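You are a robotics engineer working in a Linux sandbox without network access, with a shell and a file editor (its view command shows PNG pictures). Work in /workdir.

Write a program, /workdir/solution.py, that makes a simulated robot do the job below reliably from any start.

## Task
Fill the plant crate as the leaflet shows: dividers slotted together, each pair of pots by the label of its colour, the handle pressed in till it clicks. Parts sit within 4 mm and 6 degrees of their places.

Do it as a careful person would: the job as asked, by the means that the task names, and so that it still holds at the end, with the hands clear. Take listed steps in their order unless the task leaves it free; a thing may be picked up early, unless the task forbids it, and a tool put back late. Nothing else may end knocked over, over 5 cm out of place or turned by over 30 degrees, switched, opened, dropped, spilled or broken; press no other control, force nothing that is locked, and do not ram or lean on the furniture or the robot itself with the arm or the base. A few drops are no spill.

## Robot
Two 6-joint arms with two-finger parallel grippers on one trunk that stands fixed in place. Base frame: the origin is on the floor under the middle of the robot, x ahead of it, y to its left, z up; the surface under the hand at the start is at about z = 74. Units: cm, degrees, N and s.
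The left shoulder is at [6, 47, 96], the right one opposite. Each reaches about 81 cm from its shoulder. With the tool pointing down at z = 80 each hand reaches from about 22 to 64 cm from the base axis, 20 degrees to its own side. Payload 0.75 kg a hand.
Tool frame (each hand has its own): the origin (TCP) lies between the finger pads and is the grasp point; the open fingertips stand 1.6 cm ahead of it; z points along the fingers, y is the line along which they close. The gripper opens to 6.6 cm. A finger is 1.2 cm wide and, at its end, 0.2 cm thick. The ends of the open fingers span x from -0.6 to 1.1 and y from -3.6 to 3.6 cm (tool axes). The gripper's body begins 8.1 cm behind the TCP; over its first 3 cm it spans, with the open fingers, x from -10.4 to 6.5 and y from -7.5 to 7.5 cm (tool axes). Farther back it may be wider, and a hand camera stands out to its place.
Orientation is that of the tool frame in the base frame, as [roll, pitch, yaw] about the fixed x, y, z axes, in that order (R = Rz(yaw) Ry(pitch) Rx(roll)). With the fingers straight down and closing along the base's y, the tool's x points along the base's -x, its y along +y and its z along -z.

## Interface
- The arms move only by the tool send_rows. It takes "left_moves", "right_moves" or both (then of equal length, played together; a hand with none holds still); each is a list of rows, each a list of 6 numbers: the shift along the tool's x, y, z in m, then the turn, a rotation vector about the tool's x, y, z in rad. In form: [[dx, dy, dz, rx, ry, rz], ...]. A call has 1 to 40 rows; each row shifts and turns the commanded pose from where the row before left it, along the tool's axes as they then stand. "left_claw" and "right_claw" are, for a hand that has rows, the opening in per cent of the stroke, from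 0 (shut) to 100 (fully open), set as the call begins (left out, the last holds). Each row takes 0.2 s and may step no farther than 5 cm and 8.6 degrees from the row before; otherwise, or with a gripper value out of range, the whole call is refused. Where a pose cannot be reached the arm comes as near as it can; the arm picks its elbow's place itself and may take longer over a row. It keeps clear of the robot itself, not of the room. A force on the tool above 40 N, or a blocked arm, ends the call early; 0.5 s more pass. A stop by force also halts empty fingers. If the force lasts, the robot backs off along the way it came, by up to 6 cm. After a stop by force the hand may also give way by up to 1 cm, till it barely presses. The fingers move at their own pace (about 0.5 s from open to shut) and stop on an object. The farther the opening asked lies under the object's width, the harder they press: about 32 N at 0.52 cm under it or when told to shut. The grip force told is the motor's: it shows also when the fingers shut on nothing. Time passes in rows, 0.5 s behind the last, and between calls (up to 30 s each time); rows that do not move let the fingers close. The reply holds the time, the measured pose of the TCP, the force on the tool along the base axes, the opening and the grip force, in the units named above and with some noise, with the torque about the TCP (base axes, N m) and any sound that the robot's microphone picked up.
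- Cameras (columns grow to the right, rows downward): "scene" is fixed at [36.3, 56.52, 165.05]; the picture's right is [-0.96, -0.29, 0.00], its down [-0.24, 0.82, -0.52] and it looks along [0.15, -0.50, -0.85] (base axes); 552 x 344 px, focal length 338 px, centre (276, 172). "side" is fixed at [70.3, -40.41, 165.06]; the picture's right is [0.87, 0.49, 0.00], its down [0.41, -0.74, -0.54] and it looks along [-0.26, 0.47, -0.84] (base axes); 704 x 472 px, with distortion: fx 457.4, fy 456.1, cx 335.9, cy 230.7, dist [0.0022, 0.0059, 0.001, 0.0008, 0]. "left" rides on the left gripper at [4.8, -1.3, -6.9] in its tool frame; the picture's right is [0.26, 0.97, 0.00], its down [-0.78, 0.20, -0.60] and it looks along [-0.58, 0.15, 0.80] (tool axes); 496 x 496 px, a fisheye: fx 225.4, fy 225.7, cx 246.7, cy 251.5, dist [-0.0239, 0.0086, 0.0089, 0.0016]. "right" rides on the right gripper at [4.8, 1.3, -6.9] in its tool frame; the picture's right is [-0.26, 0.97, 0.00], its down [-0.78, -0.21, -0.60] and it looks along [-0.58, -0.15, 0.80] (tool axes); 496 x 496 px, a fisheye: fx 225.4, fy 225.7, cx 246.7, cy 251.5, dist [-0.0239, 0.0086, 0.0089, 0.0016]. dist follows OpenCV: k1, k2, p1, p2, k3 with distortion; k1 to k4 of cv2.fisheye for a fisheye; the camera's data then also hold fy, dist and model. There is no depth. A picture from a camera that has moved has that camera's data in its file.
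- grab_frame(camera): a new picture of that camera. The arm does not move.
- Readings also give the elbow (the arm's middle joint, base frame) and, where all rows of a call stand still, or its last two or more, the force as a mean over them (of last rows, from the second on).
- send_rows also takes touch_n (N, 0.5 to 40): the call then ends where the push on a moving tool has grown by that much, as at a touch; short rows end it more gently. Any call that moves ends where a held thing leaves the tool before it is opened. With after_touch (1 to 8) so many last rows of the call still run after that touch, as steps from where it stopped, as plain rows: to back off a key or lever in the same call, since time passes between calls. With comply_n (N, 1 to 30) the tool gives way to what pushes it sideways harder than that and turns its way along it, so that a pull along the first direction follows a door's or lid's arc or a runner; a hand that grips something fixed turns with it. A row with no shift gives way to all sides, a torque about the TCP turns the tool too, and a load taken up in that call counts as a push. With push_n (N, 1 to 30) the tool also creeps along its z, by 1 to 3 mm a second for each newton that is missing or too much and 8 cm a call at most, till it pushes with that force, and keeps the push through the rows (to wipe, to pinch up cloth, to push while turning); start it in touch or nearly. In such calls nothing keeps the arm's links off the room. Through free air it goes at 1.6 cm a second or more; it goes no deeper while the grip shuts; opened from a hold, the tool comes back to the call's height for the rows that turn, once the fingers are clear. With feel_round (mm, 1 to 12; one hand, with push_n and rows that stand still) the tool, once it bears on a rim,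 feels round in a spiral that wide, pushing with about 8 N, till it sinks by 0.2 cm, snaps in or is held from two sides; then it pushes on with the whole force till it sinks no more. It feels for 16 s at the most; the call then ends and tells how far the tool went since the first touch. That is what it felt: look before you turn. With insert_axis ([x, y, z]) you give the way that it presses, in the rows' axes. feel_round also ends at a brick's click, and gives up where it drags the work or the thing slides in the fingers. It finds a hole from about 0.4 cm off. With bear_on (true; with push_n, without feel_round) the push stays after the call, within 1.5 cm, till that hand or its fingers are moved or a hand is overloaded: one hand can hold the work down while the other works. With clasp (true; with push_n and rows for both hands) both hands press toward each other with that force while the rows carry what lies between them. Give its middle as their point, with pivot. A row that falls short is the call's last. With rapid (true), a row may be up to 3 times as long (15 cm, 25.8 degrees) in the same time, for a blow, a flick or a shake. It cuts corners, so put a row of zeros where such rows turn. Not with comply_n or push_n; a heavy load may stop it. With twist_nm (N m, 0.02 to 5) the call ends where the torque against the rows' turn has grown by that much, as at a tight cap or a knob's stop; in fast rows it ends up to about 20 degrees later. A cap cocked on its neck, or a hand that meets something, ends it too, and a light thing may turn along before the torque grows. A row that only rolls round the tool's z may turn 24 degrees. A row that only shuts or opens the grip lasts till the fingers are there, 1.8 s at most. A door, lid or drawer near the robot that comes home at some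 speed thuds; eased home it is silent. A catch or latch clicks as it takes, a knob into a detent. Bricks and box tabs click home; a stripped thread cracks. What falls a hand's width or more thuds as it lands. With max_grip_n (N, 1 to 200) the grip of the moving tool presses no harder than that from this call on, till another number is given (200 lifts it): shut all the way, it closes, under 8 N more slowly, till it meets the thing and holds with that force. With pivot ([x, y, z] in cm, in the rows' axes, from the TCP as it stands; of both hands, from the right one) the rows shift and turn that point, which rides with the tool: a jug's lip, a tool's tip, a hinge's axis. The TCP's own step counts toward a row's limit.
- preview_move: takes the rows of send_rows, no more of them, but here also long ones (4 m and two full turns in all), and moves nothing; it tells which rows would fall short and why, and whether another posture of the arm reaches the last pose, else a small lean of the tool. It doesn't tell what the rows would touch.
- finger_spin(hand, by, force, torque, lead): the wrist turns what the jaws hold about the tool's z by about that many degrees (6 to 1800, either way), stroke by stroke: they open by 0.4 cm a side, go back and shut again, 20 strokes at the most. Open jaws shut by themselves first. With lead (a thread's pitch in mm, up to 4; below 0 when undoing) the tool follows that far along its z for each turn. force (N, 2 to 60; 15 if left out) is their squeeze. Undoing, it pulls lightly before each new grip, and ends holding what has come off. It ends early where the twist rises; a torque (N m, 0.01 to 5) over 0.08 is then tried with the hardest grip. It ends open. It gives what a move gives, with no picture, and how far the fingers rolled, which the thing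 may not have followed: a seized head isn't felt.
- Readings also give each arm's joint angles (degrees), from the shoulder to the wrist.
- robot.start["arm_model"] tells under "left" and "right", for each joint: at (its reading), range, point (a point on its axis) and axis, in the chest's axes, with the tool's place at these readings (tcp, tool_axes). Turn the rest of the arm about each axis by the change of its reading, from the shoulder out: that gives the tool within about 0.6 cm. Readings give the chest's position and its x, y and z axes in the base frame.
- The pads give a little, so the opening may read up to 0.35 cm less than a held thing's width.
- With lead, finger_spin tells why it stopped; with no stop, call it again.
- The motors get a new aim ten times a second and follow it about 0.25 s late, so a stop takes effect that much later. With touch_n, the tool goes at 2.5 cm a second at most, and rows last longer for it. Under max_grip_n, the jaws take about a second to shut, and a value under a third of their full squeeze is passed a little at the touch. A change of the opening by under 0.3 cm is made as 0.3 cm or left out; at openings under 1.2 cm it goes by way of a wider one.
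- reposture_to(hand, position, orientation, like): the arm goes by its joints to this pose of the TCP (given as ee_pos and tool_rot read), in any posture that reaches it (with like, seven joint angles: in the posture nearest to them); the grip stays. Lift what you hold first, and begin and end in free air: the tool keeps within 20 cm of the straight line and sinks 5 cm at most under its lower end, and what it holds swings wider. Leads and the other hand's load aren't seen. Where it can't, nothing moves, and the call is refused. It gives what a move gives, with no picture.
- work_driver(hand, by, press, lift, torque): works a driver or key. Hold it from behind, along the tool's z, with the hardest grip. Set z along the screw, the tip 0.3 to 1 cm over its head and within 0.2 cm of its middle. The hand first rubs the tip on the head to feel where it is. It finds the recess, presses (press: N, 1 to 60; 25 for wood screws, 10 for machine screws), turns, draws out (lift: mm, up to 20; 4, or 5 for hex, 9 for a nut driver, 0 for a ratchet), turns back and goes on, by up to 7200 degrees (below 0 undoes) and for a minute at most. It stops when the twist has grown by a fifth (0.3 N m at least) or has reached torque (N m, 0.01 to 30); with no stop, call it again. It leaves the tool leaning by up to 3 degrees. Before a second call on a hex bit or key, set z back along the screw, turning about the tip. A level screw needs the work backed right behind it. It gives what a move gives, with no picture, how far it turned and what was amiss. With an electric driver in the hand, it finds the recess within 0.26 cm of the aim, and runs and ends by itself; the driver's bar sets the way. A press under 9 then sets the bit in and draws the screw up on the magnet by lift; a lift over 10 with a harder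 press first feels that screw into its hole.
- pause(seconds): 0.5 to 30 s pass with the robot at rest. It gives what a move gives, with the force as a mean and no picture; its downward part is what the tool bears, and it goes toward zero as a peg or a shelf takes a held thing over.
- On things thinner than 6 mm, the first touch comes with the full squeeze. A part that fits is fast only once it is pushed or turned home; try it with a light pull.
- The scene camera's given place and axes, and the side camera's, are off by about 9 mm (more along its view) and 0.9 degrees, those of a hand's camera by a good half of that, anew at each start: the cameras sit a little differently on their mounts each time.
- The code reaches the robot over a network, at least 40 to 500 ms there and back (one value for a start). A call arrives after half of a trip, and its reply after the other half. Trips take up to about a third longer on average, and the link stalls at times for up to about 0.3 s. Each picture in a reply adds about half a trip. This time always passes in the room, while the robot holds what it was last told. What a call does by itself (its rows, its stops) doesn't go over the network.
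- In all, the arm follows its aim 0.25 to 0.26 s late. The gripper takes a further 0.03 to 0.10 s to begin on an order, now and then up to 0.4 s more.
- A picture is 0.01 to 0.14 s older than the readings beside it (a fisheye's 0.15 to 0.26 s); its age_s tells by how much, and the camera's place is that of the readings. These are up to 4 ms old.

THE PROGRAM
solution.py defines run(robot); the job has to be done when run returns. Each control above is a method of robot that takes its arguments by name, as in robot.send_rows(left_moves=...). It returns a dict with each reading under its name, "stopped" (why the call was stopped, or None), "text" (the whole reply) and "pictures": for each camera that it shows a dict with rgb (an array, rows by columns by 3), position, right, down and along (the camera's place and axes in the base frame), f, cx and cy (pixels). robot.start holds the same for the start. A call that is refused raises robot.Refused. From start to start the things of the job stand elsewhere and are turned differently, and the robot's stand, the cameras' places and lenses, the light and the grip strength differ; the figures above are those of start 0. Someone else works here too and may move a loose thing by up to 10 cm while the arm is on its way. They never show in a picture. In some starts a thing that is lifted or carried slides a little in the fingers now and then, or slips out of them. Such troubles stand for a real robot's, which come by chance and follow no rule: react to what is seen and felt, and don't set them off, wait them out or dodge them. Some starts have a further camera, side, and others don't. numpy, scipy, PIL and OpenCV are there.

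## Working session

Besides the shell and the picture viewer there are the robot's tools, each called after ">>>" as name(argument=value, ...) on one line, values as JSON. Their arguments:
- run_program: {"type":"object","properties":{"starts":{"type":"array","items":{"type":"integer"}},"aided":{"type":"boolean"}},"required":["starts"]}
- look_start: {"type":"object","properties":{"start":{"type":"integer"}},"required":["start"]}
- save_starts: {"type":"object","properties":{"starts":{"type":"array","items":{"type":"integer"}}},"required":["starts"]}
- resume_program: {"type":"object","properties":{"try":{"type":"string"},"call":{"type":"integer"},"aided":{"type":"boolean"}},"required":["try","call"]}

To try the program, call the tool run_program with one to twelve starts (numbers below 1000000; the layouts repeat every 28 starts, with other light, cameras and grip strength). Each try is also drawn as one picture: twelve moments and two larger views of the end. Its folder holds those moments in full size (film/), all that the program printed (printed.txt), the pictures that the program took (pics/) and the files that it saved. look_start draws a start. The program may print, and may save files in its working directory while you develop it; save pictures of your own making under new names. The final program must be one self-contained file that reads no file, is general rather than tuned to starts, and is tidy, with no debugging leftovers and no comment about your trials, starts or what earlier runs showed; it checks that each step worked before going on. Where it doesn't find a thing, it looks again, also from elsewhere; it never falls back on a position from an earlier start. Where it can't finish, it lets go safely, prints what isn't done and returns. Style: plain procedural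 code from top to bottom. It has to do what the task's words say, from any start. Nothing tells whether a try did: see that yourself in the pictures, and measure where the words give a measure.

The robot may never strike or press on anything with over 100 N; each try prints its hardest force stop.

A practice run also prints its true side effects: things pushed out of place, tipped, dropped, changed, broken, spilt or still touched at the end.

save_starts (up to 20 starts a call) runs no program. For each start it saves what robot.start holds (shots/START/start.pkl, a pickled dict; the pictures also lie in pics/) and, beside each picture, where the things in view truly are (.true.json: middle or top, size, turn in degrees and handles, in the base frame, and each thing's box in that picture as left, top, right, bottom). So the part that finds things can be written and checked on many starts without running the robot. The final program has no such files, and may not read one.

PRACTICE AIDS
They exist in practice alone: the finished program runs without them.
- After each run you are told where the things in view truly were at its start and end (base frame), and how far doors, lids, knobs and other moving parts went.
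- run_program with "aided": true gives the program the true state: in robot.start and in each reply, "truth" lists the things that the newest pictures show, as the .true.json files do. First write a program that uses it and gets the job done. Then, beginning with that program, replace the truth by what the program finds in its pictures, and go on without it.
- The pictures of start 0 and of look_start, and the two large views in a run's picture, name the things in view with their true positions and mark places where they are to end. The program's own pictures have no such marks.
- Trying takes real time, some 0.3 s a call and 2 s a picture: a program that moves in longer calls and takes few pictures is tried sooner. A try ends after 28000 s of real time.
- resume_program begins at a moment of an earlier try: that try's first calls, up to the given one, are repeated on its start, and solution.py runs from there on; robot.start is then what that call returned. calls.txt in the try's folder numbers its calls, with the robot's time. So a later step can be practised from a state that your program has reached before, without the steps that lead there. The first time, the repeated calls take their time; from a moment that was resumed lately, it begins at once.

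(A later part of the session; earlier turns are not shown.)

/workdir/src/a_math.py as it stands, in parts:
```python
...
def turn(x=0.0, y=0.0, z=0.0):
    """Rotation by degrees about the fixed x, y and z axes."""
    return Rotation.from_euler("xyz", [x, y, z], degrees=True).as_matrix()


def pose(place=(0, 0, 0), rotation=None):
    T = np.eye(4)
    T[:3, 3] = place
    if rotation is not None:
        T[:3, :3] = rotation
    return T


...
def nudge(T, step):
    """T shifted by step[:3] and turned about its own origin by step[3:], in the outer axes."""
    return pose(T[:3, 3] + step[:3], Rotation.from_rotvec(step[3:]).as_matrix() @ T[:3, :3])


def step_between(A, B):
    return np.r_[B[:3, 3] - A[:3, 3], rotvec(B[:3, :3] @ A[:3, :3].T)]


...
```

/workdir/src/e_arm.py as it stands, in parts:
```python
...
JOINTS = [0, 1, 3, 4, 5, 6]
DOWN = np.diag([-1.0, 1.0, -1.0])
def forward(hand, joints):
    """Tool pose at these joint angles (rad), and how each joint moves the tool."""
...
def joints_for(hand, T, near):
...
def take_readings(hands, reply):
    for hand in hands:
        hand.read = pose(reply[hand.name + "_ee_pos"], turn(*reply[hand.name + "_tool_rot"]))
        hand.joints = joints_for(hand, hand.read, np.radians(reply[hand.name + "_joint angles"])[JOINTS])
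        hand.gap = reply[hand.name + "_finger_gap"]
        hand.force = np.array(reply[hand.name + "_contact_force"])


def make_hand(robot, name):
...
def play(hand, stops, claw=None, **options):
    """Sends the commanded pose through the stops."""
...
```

>>> run_program(starts=[12], aided=true)

```text
start 12: the program ran to its end; ended at 123 s after 81 calls; force stops 0; side effects: none; picture: runs/009_start12/film.png
truly, at the start (base frame, cm): short divider middle [39.5, 38.3, 76.8], turned -90.0 degrees; short divider middle [43.5, 38.3, 76.8], turned -90.0 degrees; long divider middle [47.5, 38.3, 76.8], turned -90.0 degrees; potted purple pup middle [53.0, -25.5, 78.3], turned -4.0 degrees; potted purple pup middle [28.1, -8.6, 78.3], turned -30.0 degrees; purple label middle [31.5, 30.8, 79.8], turned -90.0 degrees; potted green pup middle [29.1, 19.5, 78.3], turned -25.0 degrees; potted green pup middle [53.0, -16.5, 78.3], turned 113.0 degrees; green label middle [31.5, 45.8, 79.8], turned -90.0 degrees; potted yellow pup middle [44.2, -10.7, 78.3], turned 43.0 degrees; potted yellow pup middle [29.5, -27.5, 78.3], turned -102.0 degrees; yellow label middle [31.5, 38.3, 79.8], turned -90.0 degrees; crate handle middle [55.3, 38.3, 82.4], turned -90.0 degrees; plant crate middle [47.0, 9.8, 77.1], turned -90.0 degrees; blue potting board middle [42.5, 9.8, 76.1], turned -90.0 degrees; crate leaflet middle [71.9, 20.6, 87.3], turned -87.0 degrees
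truly, at the end (base frame, cm): short divider middle [39.5, 38.3, 76.8], turned -90.0 degrees; short divider middle [43.5, 38.3, 76.8], turned -90.0 degrees; long divider middle [47.5, 38.3, 76.8], turned -90.0 degrees; potted purple pup middle [53.0, -25.5, 78.3], turned -4.0 degrees; potted purple pup middle [28.1, -8.6, 78.3], turned -30.0 degrees; purple label middle [31.5, 30.8, 79.8], turned -90.0 degrees; potted green pup middle [29.1, 19.5, 78.3], turned -25.0 degrees; potted green pup middle [53.0, -16.5, 78.3], turned 113.0 degrees; green label middle [31.5, 45.8, 79.8], turned -90.0 degrees; potted yellow pup middle [44.2, -10.7, 78.3], turned 43.0 degrees; potted yellow pup middle [29.5, -27.5, 78.3], turned -102.0 degrees; yellow label middle [31.5, 38.3, 79.8], turned -90.0 degrees; crate handle middle [55.3, 38.3, 82.4], turned -90.0 degrees; plant crate middle [47.0, 9.8, 77.1], turned -90.0 degrees; blue potting board middle [42.5, 9.8, 76.1], turned -90.0 degrees; crate leaflet middle [71.9, 20.6, 87.3], turned -87.0 degrees
41  56.72]
J4.1 [-0.90 -0.00  0.80] [-0.20  0.00 -0.04] e [-0.03  1.03 -2.38 -0.41  1.43 -0.11] q [ 56.66  53.94  36.31 -10.46  84.96  56.77]
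J4.2 [-0.90 -0.00 -1.50] [ 0.20  0.30 -0.06] e [ 0.18  1.30 -2.65 -0.27  1.75 -0.21] q [ 56.65  54.70  35.26 -10.42  85.73  56.60]
J4.3 [ 1.10 -1.00  3.50] [-0.20 -0.20  0.16] e [ 0.17  3.58 -3.17 -0.33  1.88 -0.33] q [ 56.61  54.72  34.32 -10.62  86.08  56.72]
J4.4 [ 0.30  0.30 -2.60] [ 0.10 -0.00  0.02] e [ 0.16  3.68 -2.85 -0.47  1.56 -0.14] q [ 56.60  54.52  35.85 -10.62  85.09  56.75]
J5.0 [ 0.50 -0.40  0.50] [-0.20  0.00  0.06] e [-0.09  3.72 -2.83 -0.37  1.72 -0.32] q [ 56.67  54.49  35.38 -10.46  85.36  56.81]
J5.1 [ 0.10 -0.40  0.90] [-0.20  0.00  0.06] e [-0.12  3.67 -2.91 -0.23  1.68 -0.29] q [ 56.70  54.39  35.49 -10.47  85.35  56.85]
J5.2 [-1.90 -0.60 -2.50] [ 0.30  0.10 -0.24] e [ 0.09  1.46 -2.73 -0.30  1.64 -0.17] q [ 56.93  54.61  35.73 -10.65  85.35  56.78]
J5.3 [-1.00  0.80 -1.90] [ 0.39  0.20 -0.12] e [ 0.22  3.76 -2.65 -0.41  1.79 -0.43] q [ 56.77  54.54  35.73 -10.62  85.54  56.70]
J5.4 [ 0.50  0.40  1.90] [-0.10  0.10  0.08] e [ 0.11  3.72 -2.94 -0.27  1.85 -0.51] q [ 56.61  54.41  35.26 -10.43  85.68  56.72]
J6.0 [ 0.40 -1.50  1.50] [-0.29 -0.10  0.04] e [ 0.14  3.92 -3.42 -0.23  2.04 -0.48] q [ 56.64  54.31  35.57 -10.49  85.21  56.80]
J6.1 [ 0.80  0.60  0.20] [-0.00 -0.30 -0.10] e [ 0.09  3.62 -2.82 -0.47  1.58 -0.20] q [ 56.60  53.80  36.84 -10.82  84.56  56.74]
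J6.2 [ 0.10  0.90 -0.10] [ 0.10 -0.00 -0.08] e [ 0.07  1.25 -2.52 -0.31  1.64 -0.26] q [ 56.58  53.90  36.67 -10.62  84.87  56.67]
J6.3 [ 0.20  0.80  0.00] [-0.00 -0.10 -0.10] e [ 0.06  0.89 -1.82 -0.39  1.23 -0.53] q [ 56.59  53.75  36.95 -10.65  84.61  56.71]
J6.4 [ 0.90 -0.20 -0.30] [ 0.10 -0.10  0.02] e [ 0.05  1.23 -2.41 -0.53  1.50 -0.57] q [ 56.60  54.44  35.67 -10.70  85.29  56.72]
J7.0 [-1.30 -0.20 -0.80] [-0.10  0.10 -0.02] e [ 0.17  0.94 -1.71 -0.40  1.08 -0.07] q [ 56.60  54.53  35.49 -10.42  85.32  56.67]
J7.1 [-0.40 -0.60  0.10] [-0.10  0.10 -0.02] e [ 0.18  1.04 -1.94 -0.34  1.18 -0.08] q [ 56.54  54.92  34.57 -10.41  85.84  56.52]
J7.2 [ 0.10  1.10 -0.60] [ 0.20  0.10 -0.16] e [ 0.10  3.53 -2.54 -0.34  1.56 -0.29] q [ 56.46  54.73  35.07 -10.56  85.72  56.31]
J7.3 [ 1.60 -0.60  1.00] [-0.30 -0.30  0.24] e [-0.02  1.12 -2.25 -0.44  1.43 -0.37] q [ 56.46  54.90  34.48 -10.65  85.59  56.74]
J7.4 [-1.00  1.40 -0.70] [ 0.40  0.30 -0.32] e [-0.03  3.43 -2.25 -0.34  1.41 -0.47] q [ 56.51  54.72  35.09 -10.49  85.97  56.15]
```

```bash
cd /workdir; head -62 runs/009_start12/printed.txt
```

```text
A0 [ -0.90   0.70 -23.70] [ 2.55  0.88 -0.28] e [ 0.25  3.40 -2.13 -0.66  1.31 -0.32] q [ 56.69  57.14  29.21 -10.60  89.59  55.80]
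A1 [ -0.60   0.90 -24.20] [ 2.46  0.88 -0.30] e [ 0.22  3.39 -2.01 -0.60  1.12 -0.33] q [ 56.64  56.94  29.67 -10.54  89.23  55.79]
A2 [  0.20   1.70 -22.50] [ 2.55  0.88 -0.28] e [ 0.15  3.66 -2.87 -0.65  1.76 -0.50] q [ 56.55  57.04  29.15 -10.59  89.71  55.63]
A3 [ -0.60   1.80 -23.10] [ 2.55  0.88 -0.28] e [ 0.24  3.50 -2.44 -0.66  1.51 -0.36] q [ 56.61  56.71  29.92 -10.60  89.29  55.77]
A4 [ -0.30   1.80 -22.60] [ 2.55  0.88 -0.38] e [ 0.23  3.75 -3.01 -0.65  1.81 -0.53] q [ 56.58  56.79  29.68 -10.59  89.43  55.61]
A5 [ -0.30   1.70 -23.70] [ 2.55  0.88 -0.28] e [ 0.26  3.97 -3.22 -0.66  1.82 -0.39] q [ 56.59  56.83  29.79 -10.59  89.29  55.75]
A6 [ -0.90   3.80 -21.90] [ 2.55  0.88 -0.28] e [ 0.22  3.02 -1.71 -0.66  1.27 -0.33] q [ 56.52  55.72  31.62 -10.59  88.58  55.81]
A7 [  0.50   2.60 -22.50] [ 2.55  0.88 -0.38] e [ 0.19  4.12 -3.74 -0.65  2.15 -0.63] q [ 56.47  56.66  29.91 -10.58  89.31  55.52]
D0 [  0.40   3.10 -23.40] [ 2.46  0.88 -0.30] e [ 0.15  3.74 -3.12 -0.60  1.85 -0.52] q [ 56.44  56.23  30.90 -10.53  88.68  55.69]
D1 [  0.20   3.60 -25.40] [ 2.55  0.88 -0.28] e [ 0.16  3.60 -2.75 -0.65  1.70 -0.46] q [ 56.44  56.05  31.64 -10.59  88.22  55.80]
D2 [  0.00   3.90 -26.10] [ 2.45  0.88 -0.20] e [ 0.14  3.32 -2.35 -0.60  1.53 -0.36] q [ 56.43  55.73  32.39 -10.54  87.73  55.96]
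D3 [  0.20   3.60 -25.60] [ 2.45  0.78 -0.20] e [ 0.17  3.45 -2.97 -0.68  1.96 -0.41] q [ 56.45  55.83  32.12 -10.62  87.85  55.96]
D4 [  0.70   2.90 -25.50] [ 2.16  0.69 -0.26] e [ 0.14  3.37 -3.12 -0.59  1.87 -0.48] q [ 56.42  55.72  32.31 -10.54  87.45  55.95]
D5 [  0.70   2.60 -27.50] [ 2.16  0.69 -0.26] e [ 0.16  3.49 -3.26 -0.59  1.89 -0.46] q [ 56.44  55.82  32.51 -10.54  87.17  56.02]
D6 [  0.20   3.90 -33.70] [ 2.45  0.89 -0.10] e [ 0.13  3.44 -2.27 -0.61  1.35 -0.22] q [ 56.41  55.74  33.82 -10.56  86.33  56.31]
D7 [  0.30   3.80 -33.30] [ 2.45  0.89 -0.10] e [ 0.13  3.52 -2.80 -0.60  1.79 -0.31] q [ 56.41  55.81  33.61 -10.56  86.46  56.28]
S0 [ -0.30   4.40 -34.70] [ 2.45  0.88 -0.20] e [ 0.18  3.09 -1.69 -0.60  1.12 -0.23] q [ 56.42  55.38  34.72 -10.56  85.79  56.32]
S1 [ -0.30   4.40 -34.30] [ 2.45  0.88 -0.20] e [ 0.21  3.09 -1.77 -0.61  1.20 -0.21] q [ 56.42  55.38  34.64 -10.56  85.86  56.31]
S2 [  0.00   4.30 -34.10] [ 2.36  0.89 -0.22] e [ 0.21  3.07 -1.77 -0.55  1.13 -0.22] q [ 56.39  55.36  34.64 -10.50  85.79  56.26]
S3 [  0.10   4.40 -33.70] [ 2.36  0.89 -0.22] e [ 0.23  3.06 -1.82 -0.56  1.20 -0.21] q [ 56.37  55.34  34.59 -10.50  85.85  56.23]
S4 [  0.10   4.60 -33.30] [ 2.36  0.79 -0.12] e [ 0.29  2.92 -1.62 -0.65  1.11 -0.03] q [ 56.39  55.21  34.79 -10.59  85.76  56.37]
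S5 [  1.20   4.20 -30.40] [ 2.06  0.69 -0.08] e [ 0.23  2.90 -2.13 -0.57  1.33 -0.09] q [ 56.30  55.19  34.28 -10.50  85.97  56.28]
S6 [  1.70   4.30 -29.90] [ 2.06  0.59 -0.07] e [ 0.25  2.90 -2.21 -0.65  1.36 -0.08] q [ 56.28  55.19  34.19 -10.58  86.00  56.25]
S7 [  2.10   5.30 -31.00] [ 2.16  0.69  0.04] e [ 0.19  2.86 -1.95 -0.63  1.28 -0.00] q [ 56.18  55.15  34.46 -10.56  85.91  56.30]
S8 [  2.20   5.40 -30.80] [ 2.16  0.69 -0.06] e [ 0.21  2.82 -1.90 -0.63  1.26 -0.08] q [ 56.17  55.11  34.50 -10.55  85.89  56.18]
S9 [  2.60   5.40 -30.40] [ 2.06  0.69  0.02] e [ 0.20  2.82 -1.98 -0.58  1.27 -0.01] q [ 56.12  55.11  34.42 -10.50  85.89  56.22]
B0 [  2.70   5.40 -29.90] [ 2.06  0.59  0.03] e [ 0.18  2.76 -1.94 -0.66  1.24 -0.03] q [ 56.14  55.05  34.46 -10.58  85.86  56.24]
B1 [  2.60   5.10 -29.70] [ 2.06  0.59  0.03] e [ 0.17  2.85 -2.16 -0.66  1.36 -0.06] q [ 56.16  55.14  34.25 -10.58  85.99  56.24]
B2 [  2.60   5.10 -29.60] [ 2.06  0.69  0.02] e [ 0.10  2.95 -2.37 -0.56  1.52 -0.15] q [ 56.13  55.24  34.03 -10.50  86.16  56.18]
B3 [  2.60   5.10 -29.50] [ 2.06  0.59  0.03] e [ 0.10  2.85 -2.20 -0.65  1.39 -0.14] q [ 56.16  55.14  34.21 -10.58  86.03  56.23]
B4 [  2.50   5.10 -29.30] [ 2.06  0.59  0.03] e [ 0.07  2.83 -2.19 -0.64  1.40 -0.17] q [ 56.17  55.12  34.22 -10.58  86.04  56.24]
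B5 [  2.70   5.40 -29.20] [ 1.96  0.59  0.01] e [-0.02  2.63 -1.82 -0.58  1.13 -0.23] q [ 56.12  54.92  34.59 -10.53  85.79  56.21]
B6 [  2.60   5.30 -29.00] [ 1.96  0.59  0.01] e [-0.04  2.64 -1.89 -0.58  1.18 -0.26] q [ 56.13  54.93  34.52 -10.53  85.84  56.22]
B7 [  2.60   5.20 -28.70] [ 1.96  0.59  0.01] e [-0.07  2.68 -2.03 -0.57  1.27 -0.31] q [ 56.14  54.97  34.39 -10.52  85.93  56.21]
B8 [  2.20   4.90 -28.40] [ 1.96  0.59  0.01] e [-0.06  2.70 -2.11 -0.57  1.34 -0.31] q [ 56.19  54.98  34.30 -10.53  86.01  56.24]
B9 [  1.40   4.30 -28.00] [ 1.86  0.59 -0.11] e [-0.02  2.56 -1.92 -0.51  1.20 -0.36] q [ 56.26  54.84  34.49 -10.47  85.87  56.23]
B10 [  0.90   4.10 -28.10] [ 1.96  0.59 -0.09] e [ 0.02  2.64 -2.06 -0.57  1.34 -0.33] q [ 56.34  54.93  34.35 -10.53  86.03  56.29]
B11 [  0.70   4.10 -28.30] [ 1.96  0.59 -0.09] e [-0.00  2.59 -1.92 -0.57  1.25 -0.34] q [ 56.35  54.87  34.49 -10.53  85.94  56.32]
wait [  0.40   4.10 -28.10] [ 1.96  0.59 -0.09] e [ 0.02  2.51 -1.81 -0.57  1.22 -0.31] q [ 56.38  54.80  34.61 -10.54  85.91  56.35]
J0.0 [ 0.40 -1.70  2.50] [-0.29  0.00  0.24] e [ 0.03  0.53 -1.22 -0.41  0.78  0.12] q [ 56.38  55.44  32.73 -10.38  86.93  56.42]
J0.1 [ 1.60 -1.20  2.20] [ 0.09 -0.30 -0.18] e [ 0.05  2.79 -2.71 -0.28  1.59 -0.23] q [ 56.40  55.69  32.34 -10.81  87.14  55.96]
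J0.2 [ 0.00  1.20 -8.20] [ 0.88  0.19 -0.22] e [ 0.19  3.62 -2.75 -0.42  1.61 -0.20] q [ 56.41  55.73  34.21 -10.85  86.18  56.11]
J0.3 [ 0.60  0.90  0.10] [ 0.00  0.20 -0.20] e [ 0.03  3.57 -2.72 -0.22  1.64 -0.57] q [ 56.21  54.86  34.29 -10.34  86.21  55.93]
J0.4 [ 1.30 -3.60  0.30] [-0.59 -0.40  0.18] e [-0.06  1.26 -2.64 -0.31  1.65 -0.30] q [ 56.47  55.63  32.83 -10.56  86.19  56.57]
J1.0 [-1.30  0.90 -0.10] [ 0.59  0.19  0.12] e [ 0.14  3.91 -3.35 -0.39  1.71 -0.17] q [ 56.51  55.53  32.96 -10.70  87.44  56.32]
J1.1 [-0.30  1.00  0.30] [ 0.10  0.20  0.02] e [ 0.07  3.76 -3.15 -0.28  1.77 -0.24] q [ 56.33  55.05  33.80 -10.42  86.64  56.19]
J1.2 [-0.30 -0.30 -0.90] [-0.10 -0.30 -0.02] e [ 0.05  0.88 -1.70 -0.52  0.99 -0.07] q [ 56.50  54.82  34.54 -10.74  85.73  56.49]
J1.3 [ 1.40 -3.00 -0.20] [-0.20 -0.30  0.06] e [ 0.17  2.00 -3.81 -0.42  2.37 -0.22] q [ 56.49  56.33  31.49 -10.68  87.18  56.29]
J1.4 [-1.30  2.70 -0.40] [ 0.59  0.39  0.02] e [ 0.12  3.50 -2.62 -0.42  1.41 -0.32] q [ 56.36  54.95  34.12 -10.52  86.94  56.16]
J2.0 [-2.80  4.80 -6.30] [ 1.19  0.79 -0.07] e [ 0.10  1.65 -2.00 -0.41  1.36 -0.41] q [ 56.18  54.81  35.65 -10.52  86.23  56.02]
J2.1 [ 2.00 -3.00  7.20] [-1.08 -0.69 -0.42] e [ 0.03  1.23 -2.49 -0.34  1.92 -0.44] q [ 56.19  54.73  33.36 -10.45  85.83  55.74]
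J2.2 [ 0.50 -0.90 -0.20] [-0.10  0.00  0.08] e [ 0.05  1.63 -3.36 -0.47  2.20 -0.41] q [ 56.20  55.55  33.10 -10.47  86.55  56.14]
J2.3 [-1.90  2.10 -4.60] [ 0.79  0.59  0.15] e [ 0.08  3.80 -3.13 -0.42  1.84 -0.31] q [ 56.24  55.46  34.08 -10.47  86.76  56.21]
J2.4 [-0.00  0.10  1.80] [ 0.10 -0.10  0.22] e [ 0.15  3.90 -3.00 -0.58  2.33 -0.13] q [ 56.26  55.25  33.33 -10.67  86.77  56.29]
J3.0 [ 1.30 -0.70  1.10] [-0.20 -0.30 -0.04] e [ 0.01  3.97 -3.43 -0.55  2.22 -0.18] q [ 56.35  55.12  33.74 -10.67  86.12  56.24]
J3.1 [-0.30 -0.80 -0.00] [-0.29  0.10 -0.16] e [ 0.01  3.84 -3.21 -0.29  1.88 -0.53] q [ 56.35  54.92  34.27 -10.27  85.91  56.17]
J3.2 [-0.00 -0.90  1.80] [-0.39  0.00  0.22] e [ 0.01  1.52 -3.15 -0.37  1.85 -0.31] q [ 56.36  54.95  33.89 -10.33  86.19  56.51]
J3.3 [-0.00 -0.90  1.70] [-0.29  0.00 -0.06] e [ 0.02  1.47 -3.43 -0.20  1.88 -0.20] q [ 56.37  54.99  33.82 -10.36  86.24  56.22]
J3.4 [ 0.80  0.20 -0.10] [ 0.10 -0.20 -0.08] e [ 0.03  1.51 -3.47 -0.42  1.80 -0.39] q [ 56.37  55.09  34.01 -10.75  86.16  56.21]
J4.0 [ 0.70  1.80 -2.20] [ 0.10 -0.20 -0.08] e [-0.07  3.29 -1.95 -0.52  1.22 -0.36] q [ 56.54  53.87  37.05 -10.79  84.41  56.72]
J4.1 [-0.90 -0.00  0.80] [-0.20  0.00 -0.04] e [-0.03  1.03 -2.38 -0.41  1.43 -0.11] q [ 56.66  53.94  36.31 -10.46  84.96  56.77]
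J4.2 [-0.90 -0.00 -1.50] [ 0.20  0.30 -0.06] e [ 0.18  1.30 -2.65 -0.27  1.75 -0.21] q [ 56.65  54.70  35.26 -10.42  85.73  56.60]
```

```bash
cd /workdir; python - <<'EOF'
import re
s=open('src/e_arm.py').read()
s=s.replace('''hand.joints = joints_for(hand, hand.read, np.radians(reply[hand.name + "_joint angles"])[JOINTS])''','''hand.joints = np.radians(reply[hand.name + "_joint angles"])[JOINTS]''')
open('src/e_arm.py','w').write(s)
EOF
cat > dev/x1.py <<'EOF'
import pickle
def ori(tilt=0,yaw=0,roll=0): return turn(roll,-tilt,yaw)@DOWN
def show(h,tag,T):
    d=step_between(T,h.read); qc=joints_for(h,h.command,h.joints)
    print(f'{tag:5s}',np.round(d[:3]*10,1),np.round(np.degrees(d[3:]),2),'e',np.round(np.degrees(h.joints-qc),2),'q',np.round(np.degrees(h.joints),2),h.force)
def run(robot):
    np.set_printoptions(suppress=True,linewidth=220,floatmode='fixed',precision=1,sign=' ')
    L=make_hand(robot,'left'); R=make_hand(robot,'right')
    play(R,[(pose((30,-35,100),ori()),4)])
    T=pose((38,2,86),ori(12))
    up=lambda T,d: nudge(T,np.r_[d,0,0,0])
    play(L,[(up(T,(0,0,6)),3)],claw=0)
    for k in range(8):
        C=up(T,(0,0.04*k,0))
        play(L,[(up(C,(-.6,-.4,3)),2),(up(C,(0,0,2.5)),.3),(C,.5)]); show(L,f'A{k}',T)
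    for k in range(12):
        play(L,[(up(L.command,(0,0,-.15)),.15)]); show(L,f'D{k}',T)
    for k in range(3):
        robot.pause(seconds=5); play(L,[(L.command,1)]); show(L,'wait',T)
    for k in range(14):
        play(L,[(up(L.command,(0,0,.2)),.2)]); show(L,f'U{k}',T)
    for j,st,n in((0,.04,12),(0,-.04,14),(4,.1,10),(4,-.1,14),(3,.1,8),(3,-.1,10),(2,.15,10),(2,-.15,14)):
        for k in range(n):
            q=joints_for(L,L.command,L.joints); q[j]+=np.radians(st)
            play(L,[(forward(L,q)[0],1)]); show(L,f'J{j+1}{"+-"[st<0]}',T)
EOF
cat src/a_math.py src/e_arm.py dev/x1.py > solution.py
```

```text
(no output)
```

>>> run_program(starts=[12], aided=true)

```text
start 12: the program ran to its end; ended at 171 s after 134 calls; force stops 0; side effects: none; picture: runs/010_start12/film.png
truly, at the start (base frame, cm): short divider middle [39.5, 38.3, 76.8], turned -90.0 degrees; short divider middle [43.5, 38.3, 76.8], turned -90.0 degrees; long divider middle [47.5, 38.3, 76.8], turned -90.0 degrees; potted purple pup middle [53.0, -25.5, 78.3], turned -4.0 degrees; potted purple pup middle [28.1, -8.6, 78.3], turned -30.0 degrees; purple label middle [31.5, 30.8, 79.8], turned -90.0 degrees; potted green pup middle [29.1, 19.5, 78.3], turned -25.0 degrees; potted green pup middle [53.0, -16.5, 78.3], turned 113.0 degrees; green label middle [31.5, 45.8, 79.8], turned -90.0 degrees; potted yellow pup middle [44.2, -10.7, 78.3], turned 43.0 degrees; potted yellow pup middle [29.5, -27.5, 78.3], turned -102.0 degrees; yellow label middle [31.5, 38.3, 79.8], turned -90.0 degrees; crate handle middle [55.3, 38.3, 82.4], turned -90.0 degrees; plant crate middle [47.0, 9.8, 77.1], turned -90.0 degrees; blue potting board middle [42.5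, 9.8, 76.1], turned -90.0 degrees; crate leaflet middle [71.9, 20.6, 87.3], turned -87.0 degrees
truly, at the end (base frame, cm): short divider middle [39.5, 38.3, 76.8], turned -90.0 degrees; short divider middle [43.5, 38.3, 76.8], turned -90.0 degrees; long divider middle [47.5, 38.3, 76.8], turned -90.0 degrees; potted purple pup middle [53.0, -25.5, 78.3], turned -4.0 degrees; potted purple pup middle [28.1, -8.6, 78.3], turned -30.0 degrees; purple label middle [31.5, 30.8, 79.8], turned -90.0 degrees; potted green pup middle [29.1, 19.5, 78.3], turned -25.0 degrees; potted green pup middle [53.0, -16.5, 78.3], turned 113.0 degrees; green label middle [31.5, 45.8, 79.8], turned -90.0 degrees; potted yellow pup middle [44.2, -10.7, 78.3], turned 43.0 degrees; potted yellow pup middle [29.5, -27.5, 78.3], turned -102.0 degrees; yellow label middle [31.5, 38.3, 79.8], turned -90.0 degrees; crate handle middle [55.3, 38.3, 82.4], turned -90.0 degrees; blue potting board middle [42.5, 9.8, 76.1], turned -90.0 degrees; plant crate middle [47.0, 9.8, 77.1], turned -90.0 degrees; crate leaflet middle [71.9, 20.6, 87.3], turned -87.0 degrees
-4.4 -0.8]
J3+   [-0.1  5.2  0.7] [ 1.4  0.1 -0.1] e [ 0.2  1.1 -1.0 -0.4  0.7  0.2] q [ 58.2  41.3  66.2 -11.6  67.7  61.9] [ 3.8 -6.9  0.5]
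J3+   [-1.0  6.3 -0.7] [ 1.6  0.2 -0.1] e [ 0.2  1.1 -0.9 -0.4  0.7  0.2] q [ 58.2  41.3  66.5 -11.6  67.7  61.9] [ 5.1 -8.8  0.0]
J3+   [-1.3  6.3 -0.8] [ 1.6  0.3 -0.1] e [ 0.2  1.1 -1.0 -0.3  0.7  0.2] q [ 58.2  41.3  66.5 -11.5  67.7  61.9] [ 5.3 -9.2  1.8]
J3+   [-2.1  7.8 -3.5] [ 1.8  0.5 -0.1] e [ 0.2  1.0 -0.7 -0.4  0.5  0.2] q [ 58.2  41.2  67.0 -11.6  67.5  61.9] [ 4.3 -5.9 -1.7]
J3+   [-2.2  8.5 -3.3] [ 2.0  0.4 -0.1] e [ 0.2  1.0 -0.8 -0.5  0.7  0.2] q [ 58.2  41.2  67.0 -11.7  67.7  61.9] [ 1.4 -3.2 -0.6]
J3-   [-2.8  8.8 -3.4] [ 2.1  0.6 -0.1] e [ 0.2  1.0 -0.7 -0.3  0.8  0.1] q [ 58.2  41.2  67.0 -11.5  67.8  61.8] [-6.4 11.1 -3.7]
J3-   [-2.6  8.6 -3.2] [ 2.1  0.6 -0.1] e [ 0.2  1.0 -0.5 -0.3  0.8  0.1] q [ 58.2  41.2  67.0 -11.5  67.9  61.8] [-2.3  1.0  0.0]
J3-   [-2.5  8.5 -3.0] [ 2.0  0.6 -0.1] e [ 0.2  1.0 -0.5 -0.3  0.8  0.1] q [ 58.2  41.2  66.9 -11.5  67.8  61.8] [-3.7  6.9 -2.7]
J3-   [-1.6  6.9 -0.4] [ 1.8  0.5 -0.0] e [ 0.2  1.0 -0.7 -0.3  0.9  0.1] q [ 58.2  41.2  66.5 -11.5  68.0  61.8] [-6.8 11.7 -3.5]
J3-   [-1.4  6.5 -0.2] [ 1.7  0.4 -0.1] e [ 0.2  1.0 -0.6 -0.3  0.8  0.1] q [ 58.2  41.2  66.5 -11.5  67.9  61.8] [-2.4  1.8 -0.6]
J3-   [-1.2  6.4 -0.1] [ 1.6  0.4 -0.1] e [ 0.2  1.0 -0.5 -0.3  0.8  0.1] q [ 58.2  41.2  66.4 -11.5  67.9  61.8] [ 0.8 -0.8 -0.8]
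J3-   [-1.1  6.3  0.6] [ 1.6  0.4 -0.1] e [ 0.1  1.0 -0.5 -0.2  0.9  0.1] q [ 58.1  41.2  66.3 -11.4  68.0  61.8] [-6.7 12.0 -2.3]
J3-   [-0.2  4.8  1.4] [ 1.1  0.2 -0.2] e [ 0.1  1.0 -0.4 -0.2  0.6  0.1] q [ 58.1  41.2  66.2 -11.4  67.6  61.8] [ 1.8 -3.8  0.0]
J3-   [-0.1  4.8  1.5] [ 1.1  0.2 -0.1] e [ 0.1  1.0 -0.3 -0.2  0.6  0.1] q [ 58.1  41.2  66.2 -11.4  67.6  61.8] [-2.8  4.0 -1.2]
J3-   [ 0.0  4.6  1.7] [ 1.1  0.1 -0.1] e [ 0.1  1.0 -0.1 -0.2  0.6  0.1] q [ 58.1  41.2  66.2 -11.4  67.6  61.8] [-4.0  6.3 -2.5]
J3-   [ 0.1  4.5  2.0] [ 1.1  0.2 -0.1] e [ 0.1  1.0 -0.1 -0.2  0.7  0.1] q [ 58.1  41.2  66.1 -11.4  67.7  61.8] [-6.7  9.8 -3.1]
J3-   [ 0.9  3.3  3.5] [ 0.8 -0.0 -0.1] e [ 0.1  1.0 -0.2 -0.2  0.7  0.1] q [ 58.1  41.2  65.8 -11.4  67.7  61.8] [ 2.7 -4.4 -0.3]
J3-   [ 1.0  3.2  3.7] [ 0.8 -0.0 -0.1] e [ 0.1  1.0 -0.1 -0.2  0.6  0.1] q [ 58.1  41.2  65.8 -11.4  67.6  61.8] [-6.3  9.1 -1.9]
J3-   [ 1.7  2.4  5.0] [ 0.6 -0.2 -0.1] e [ 0.1  1.0 -0.1 -0.2  0.6  0.1] q [ 58.1  41.2  65.6 -11.4  67.6  61.8] [-6.9  9.7 -3.3]
```

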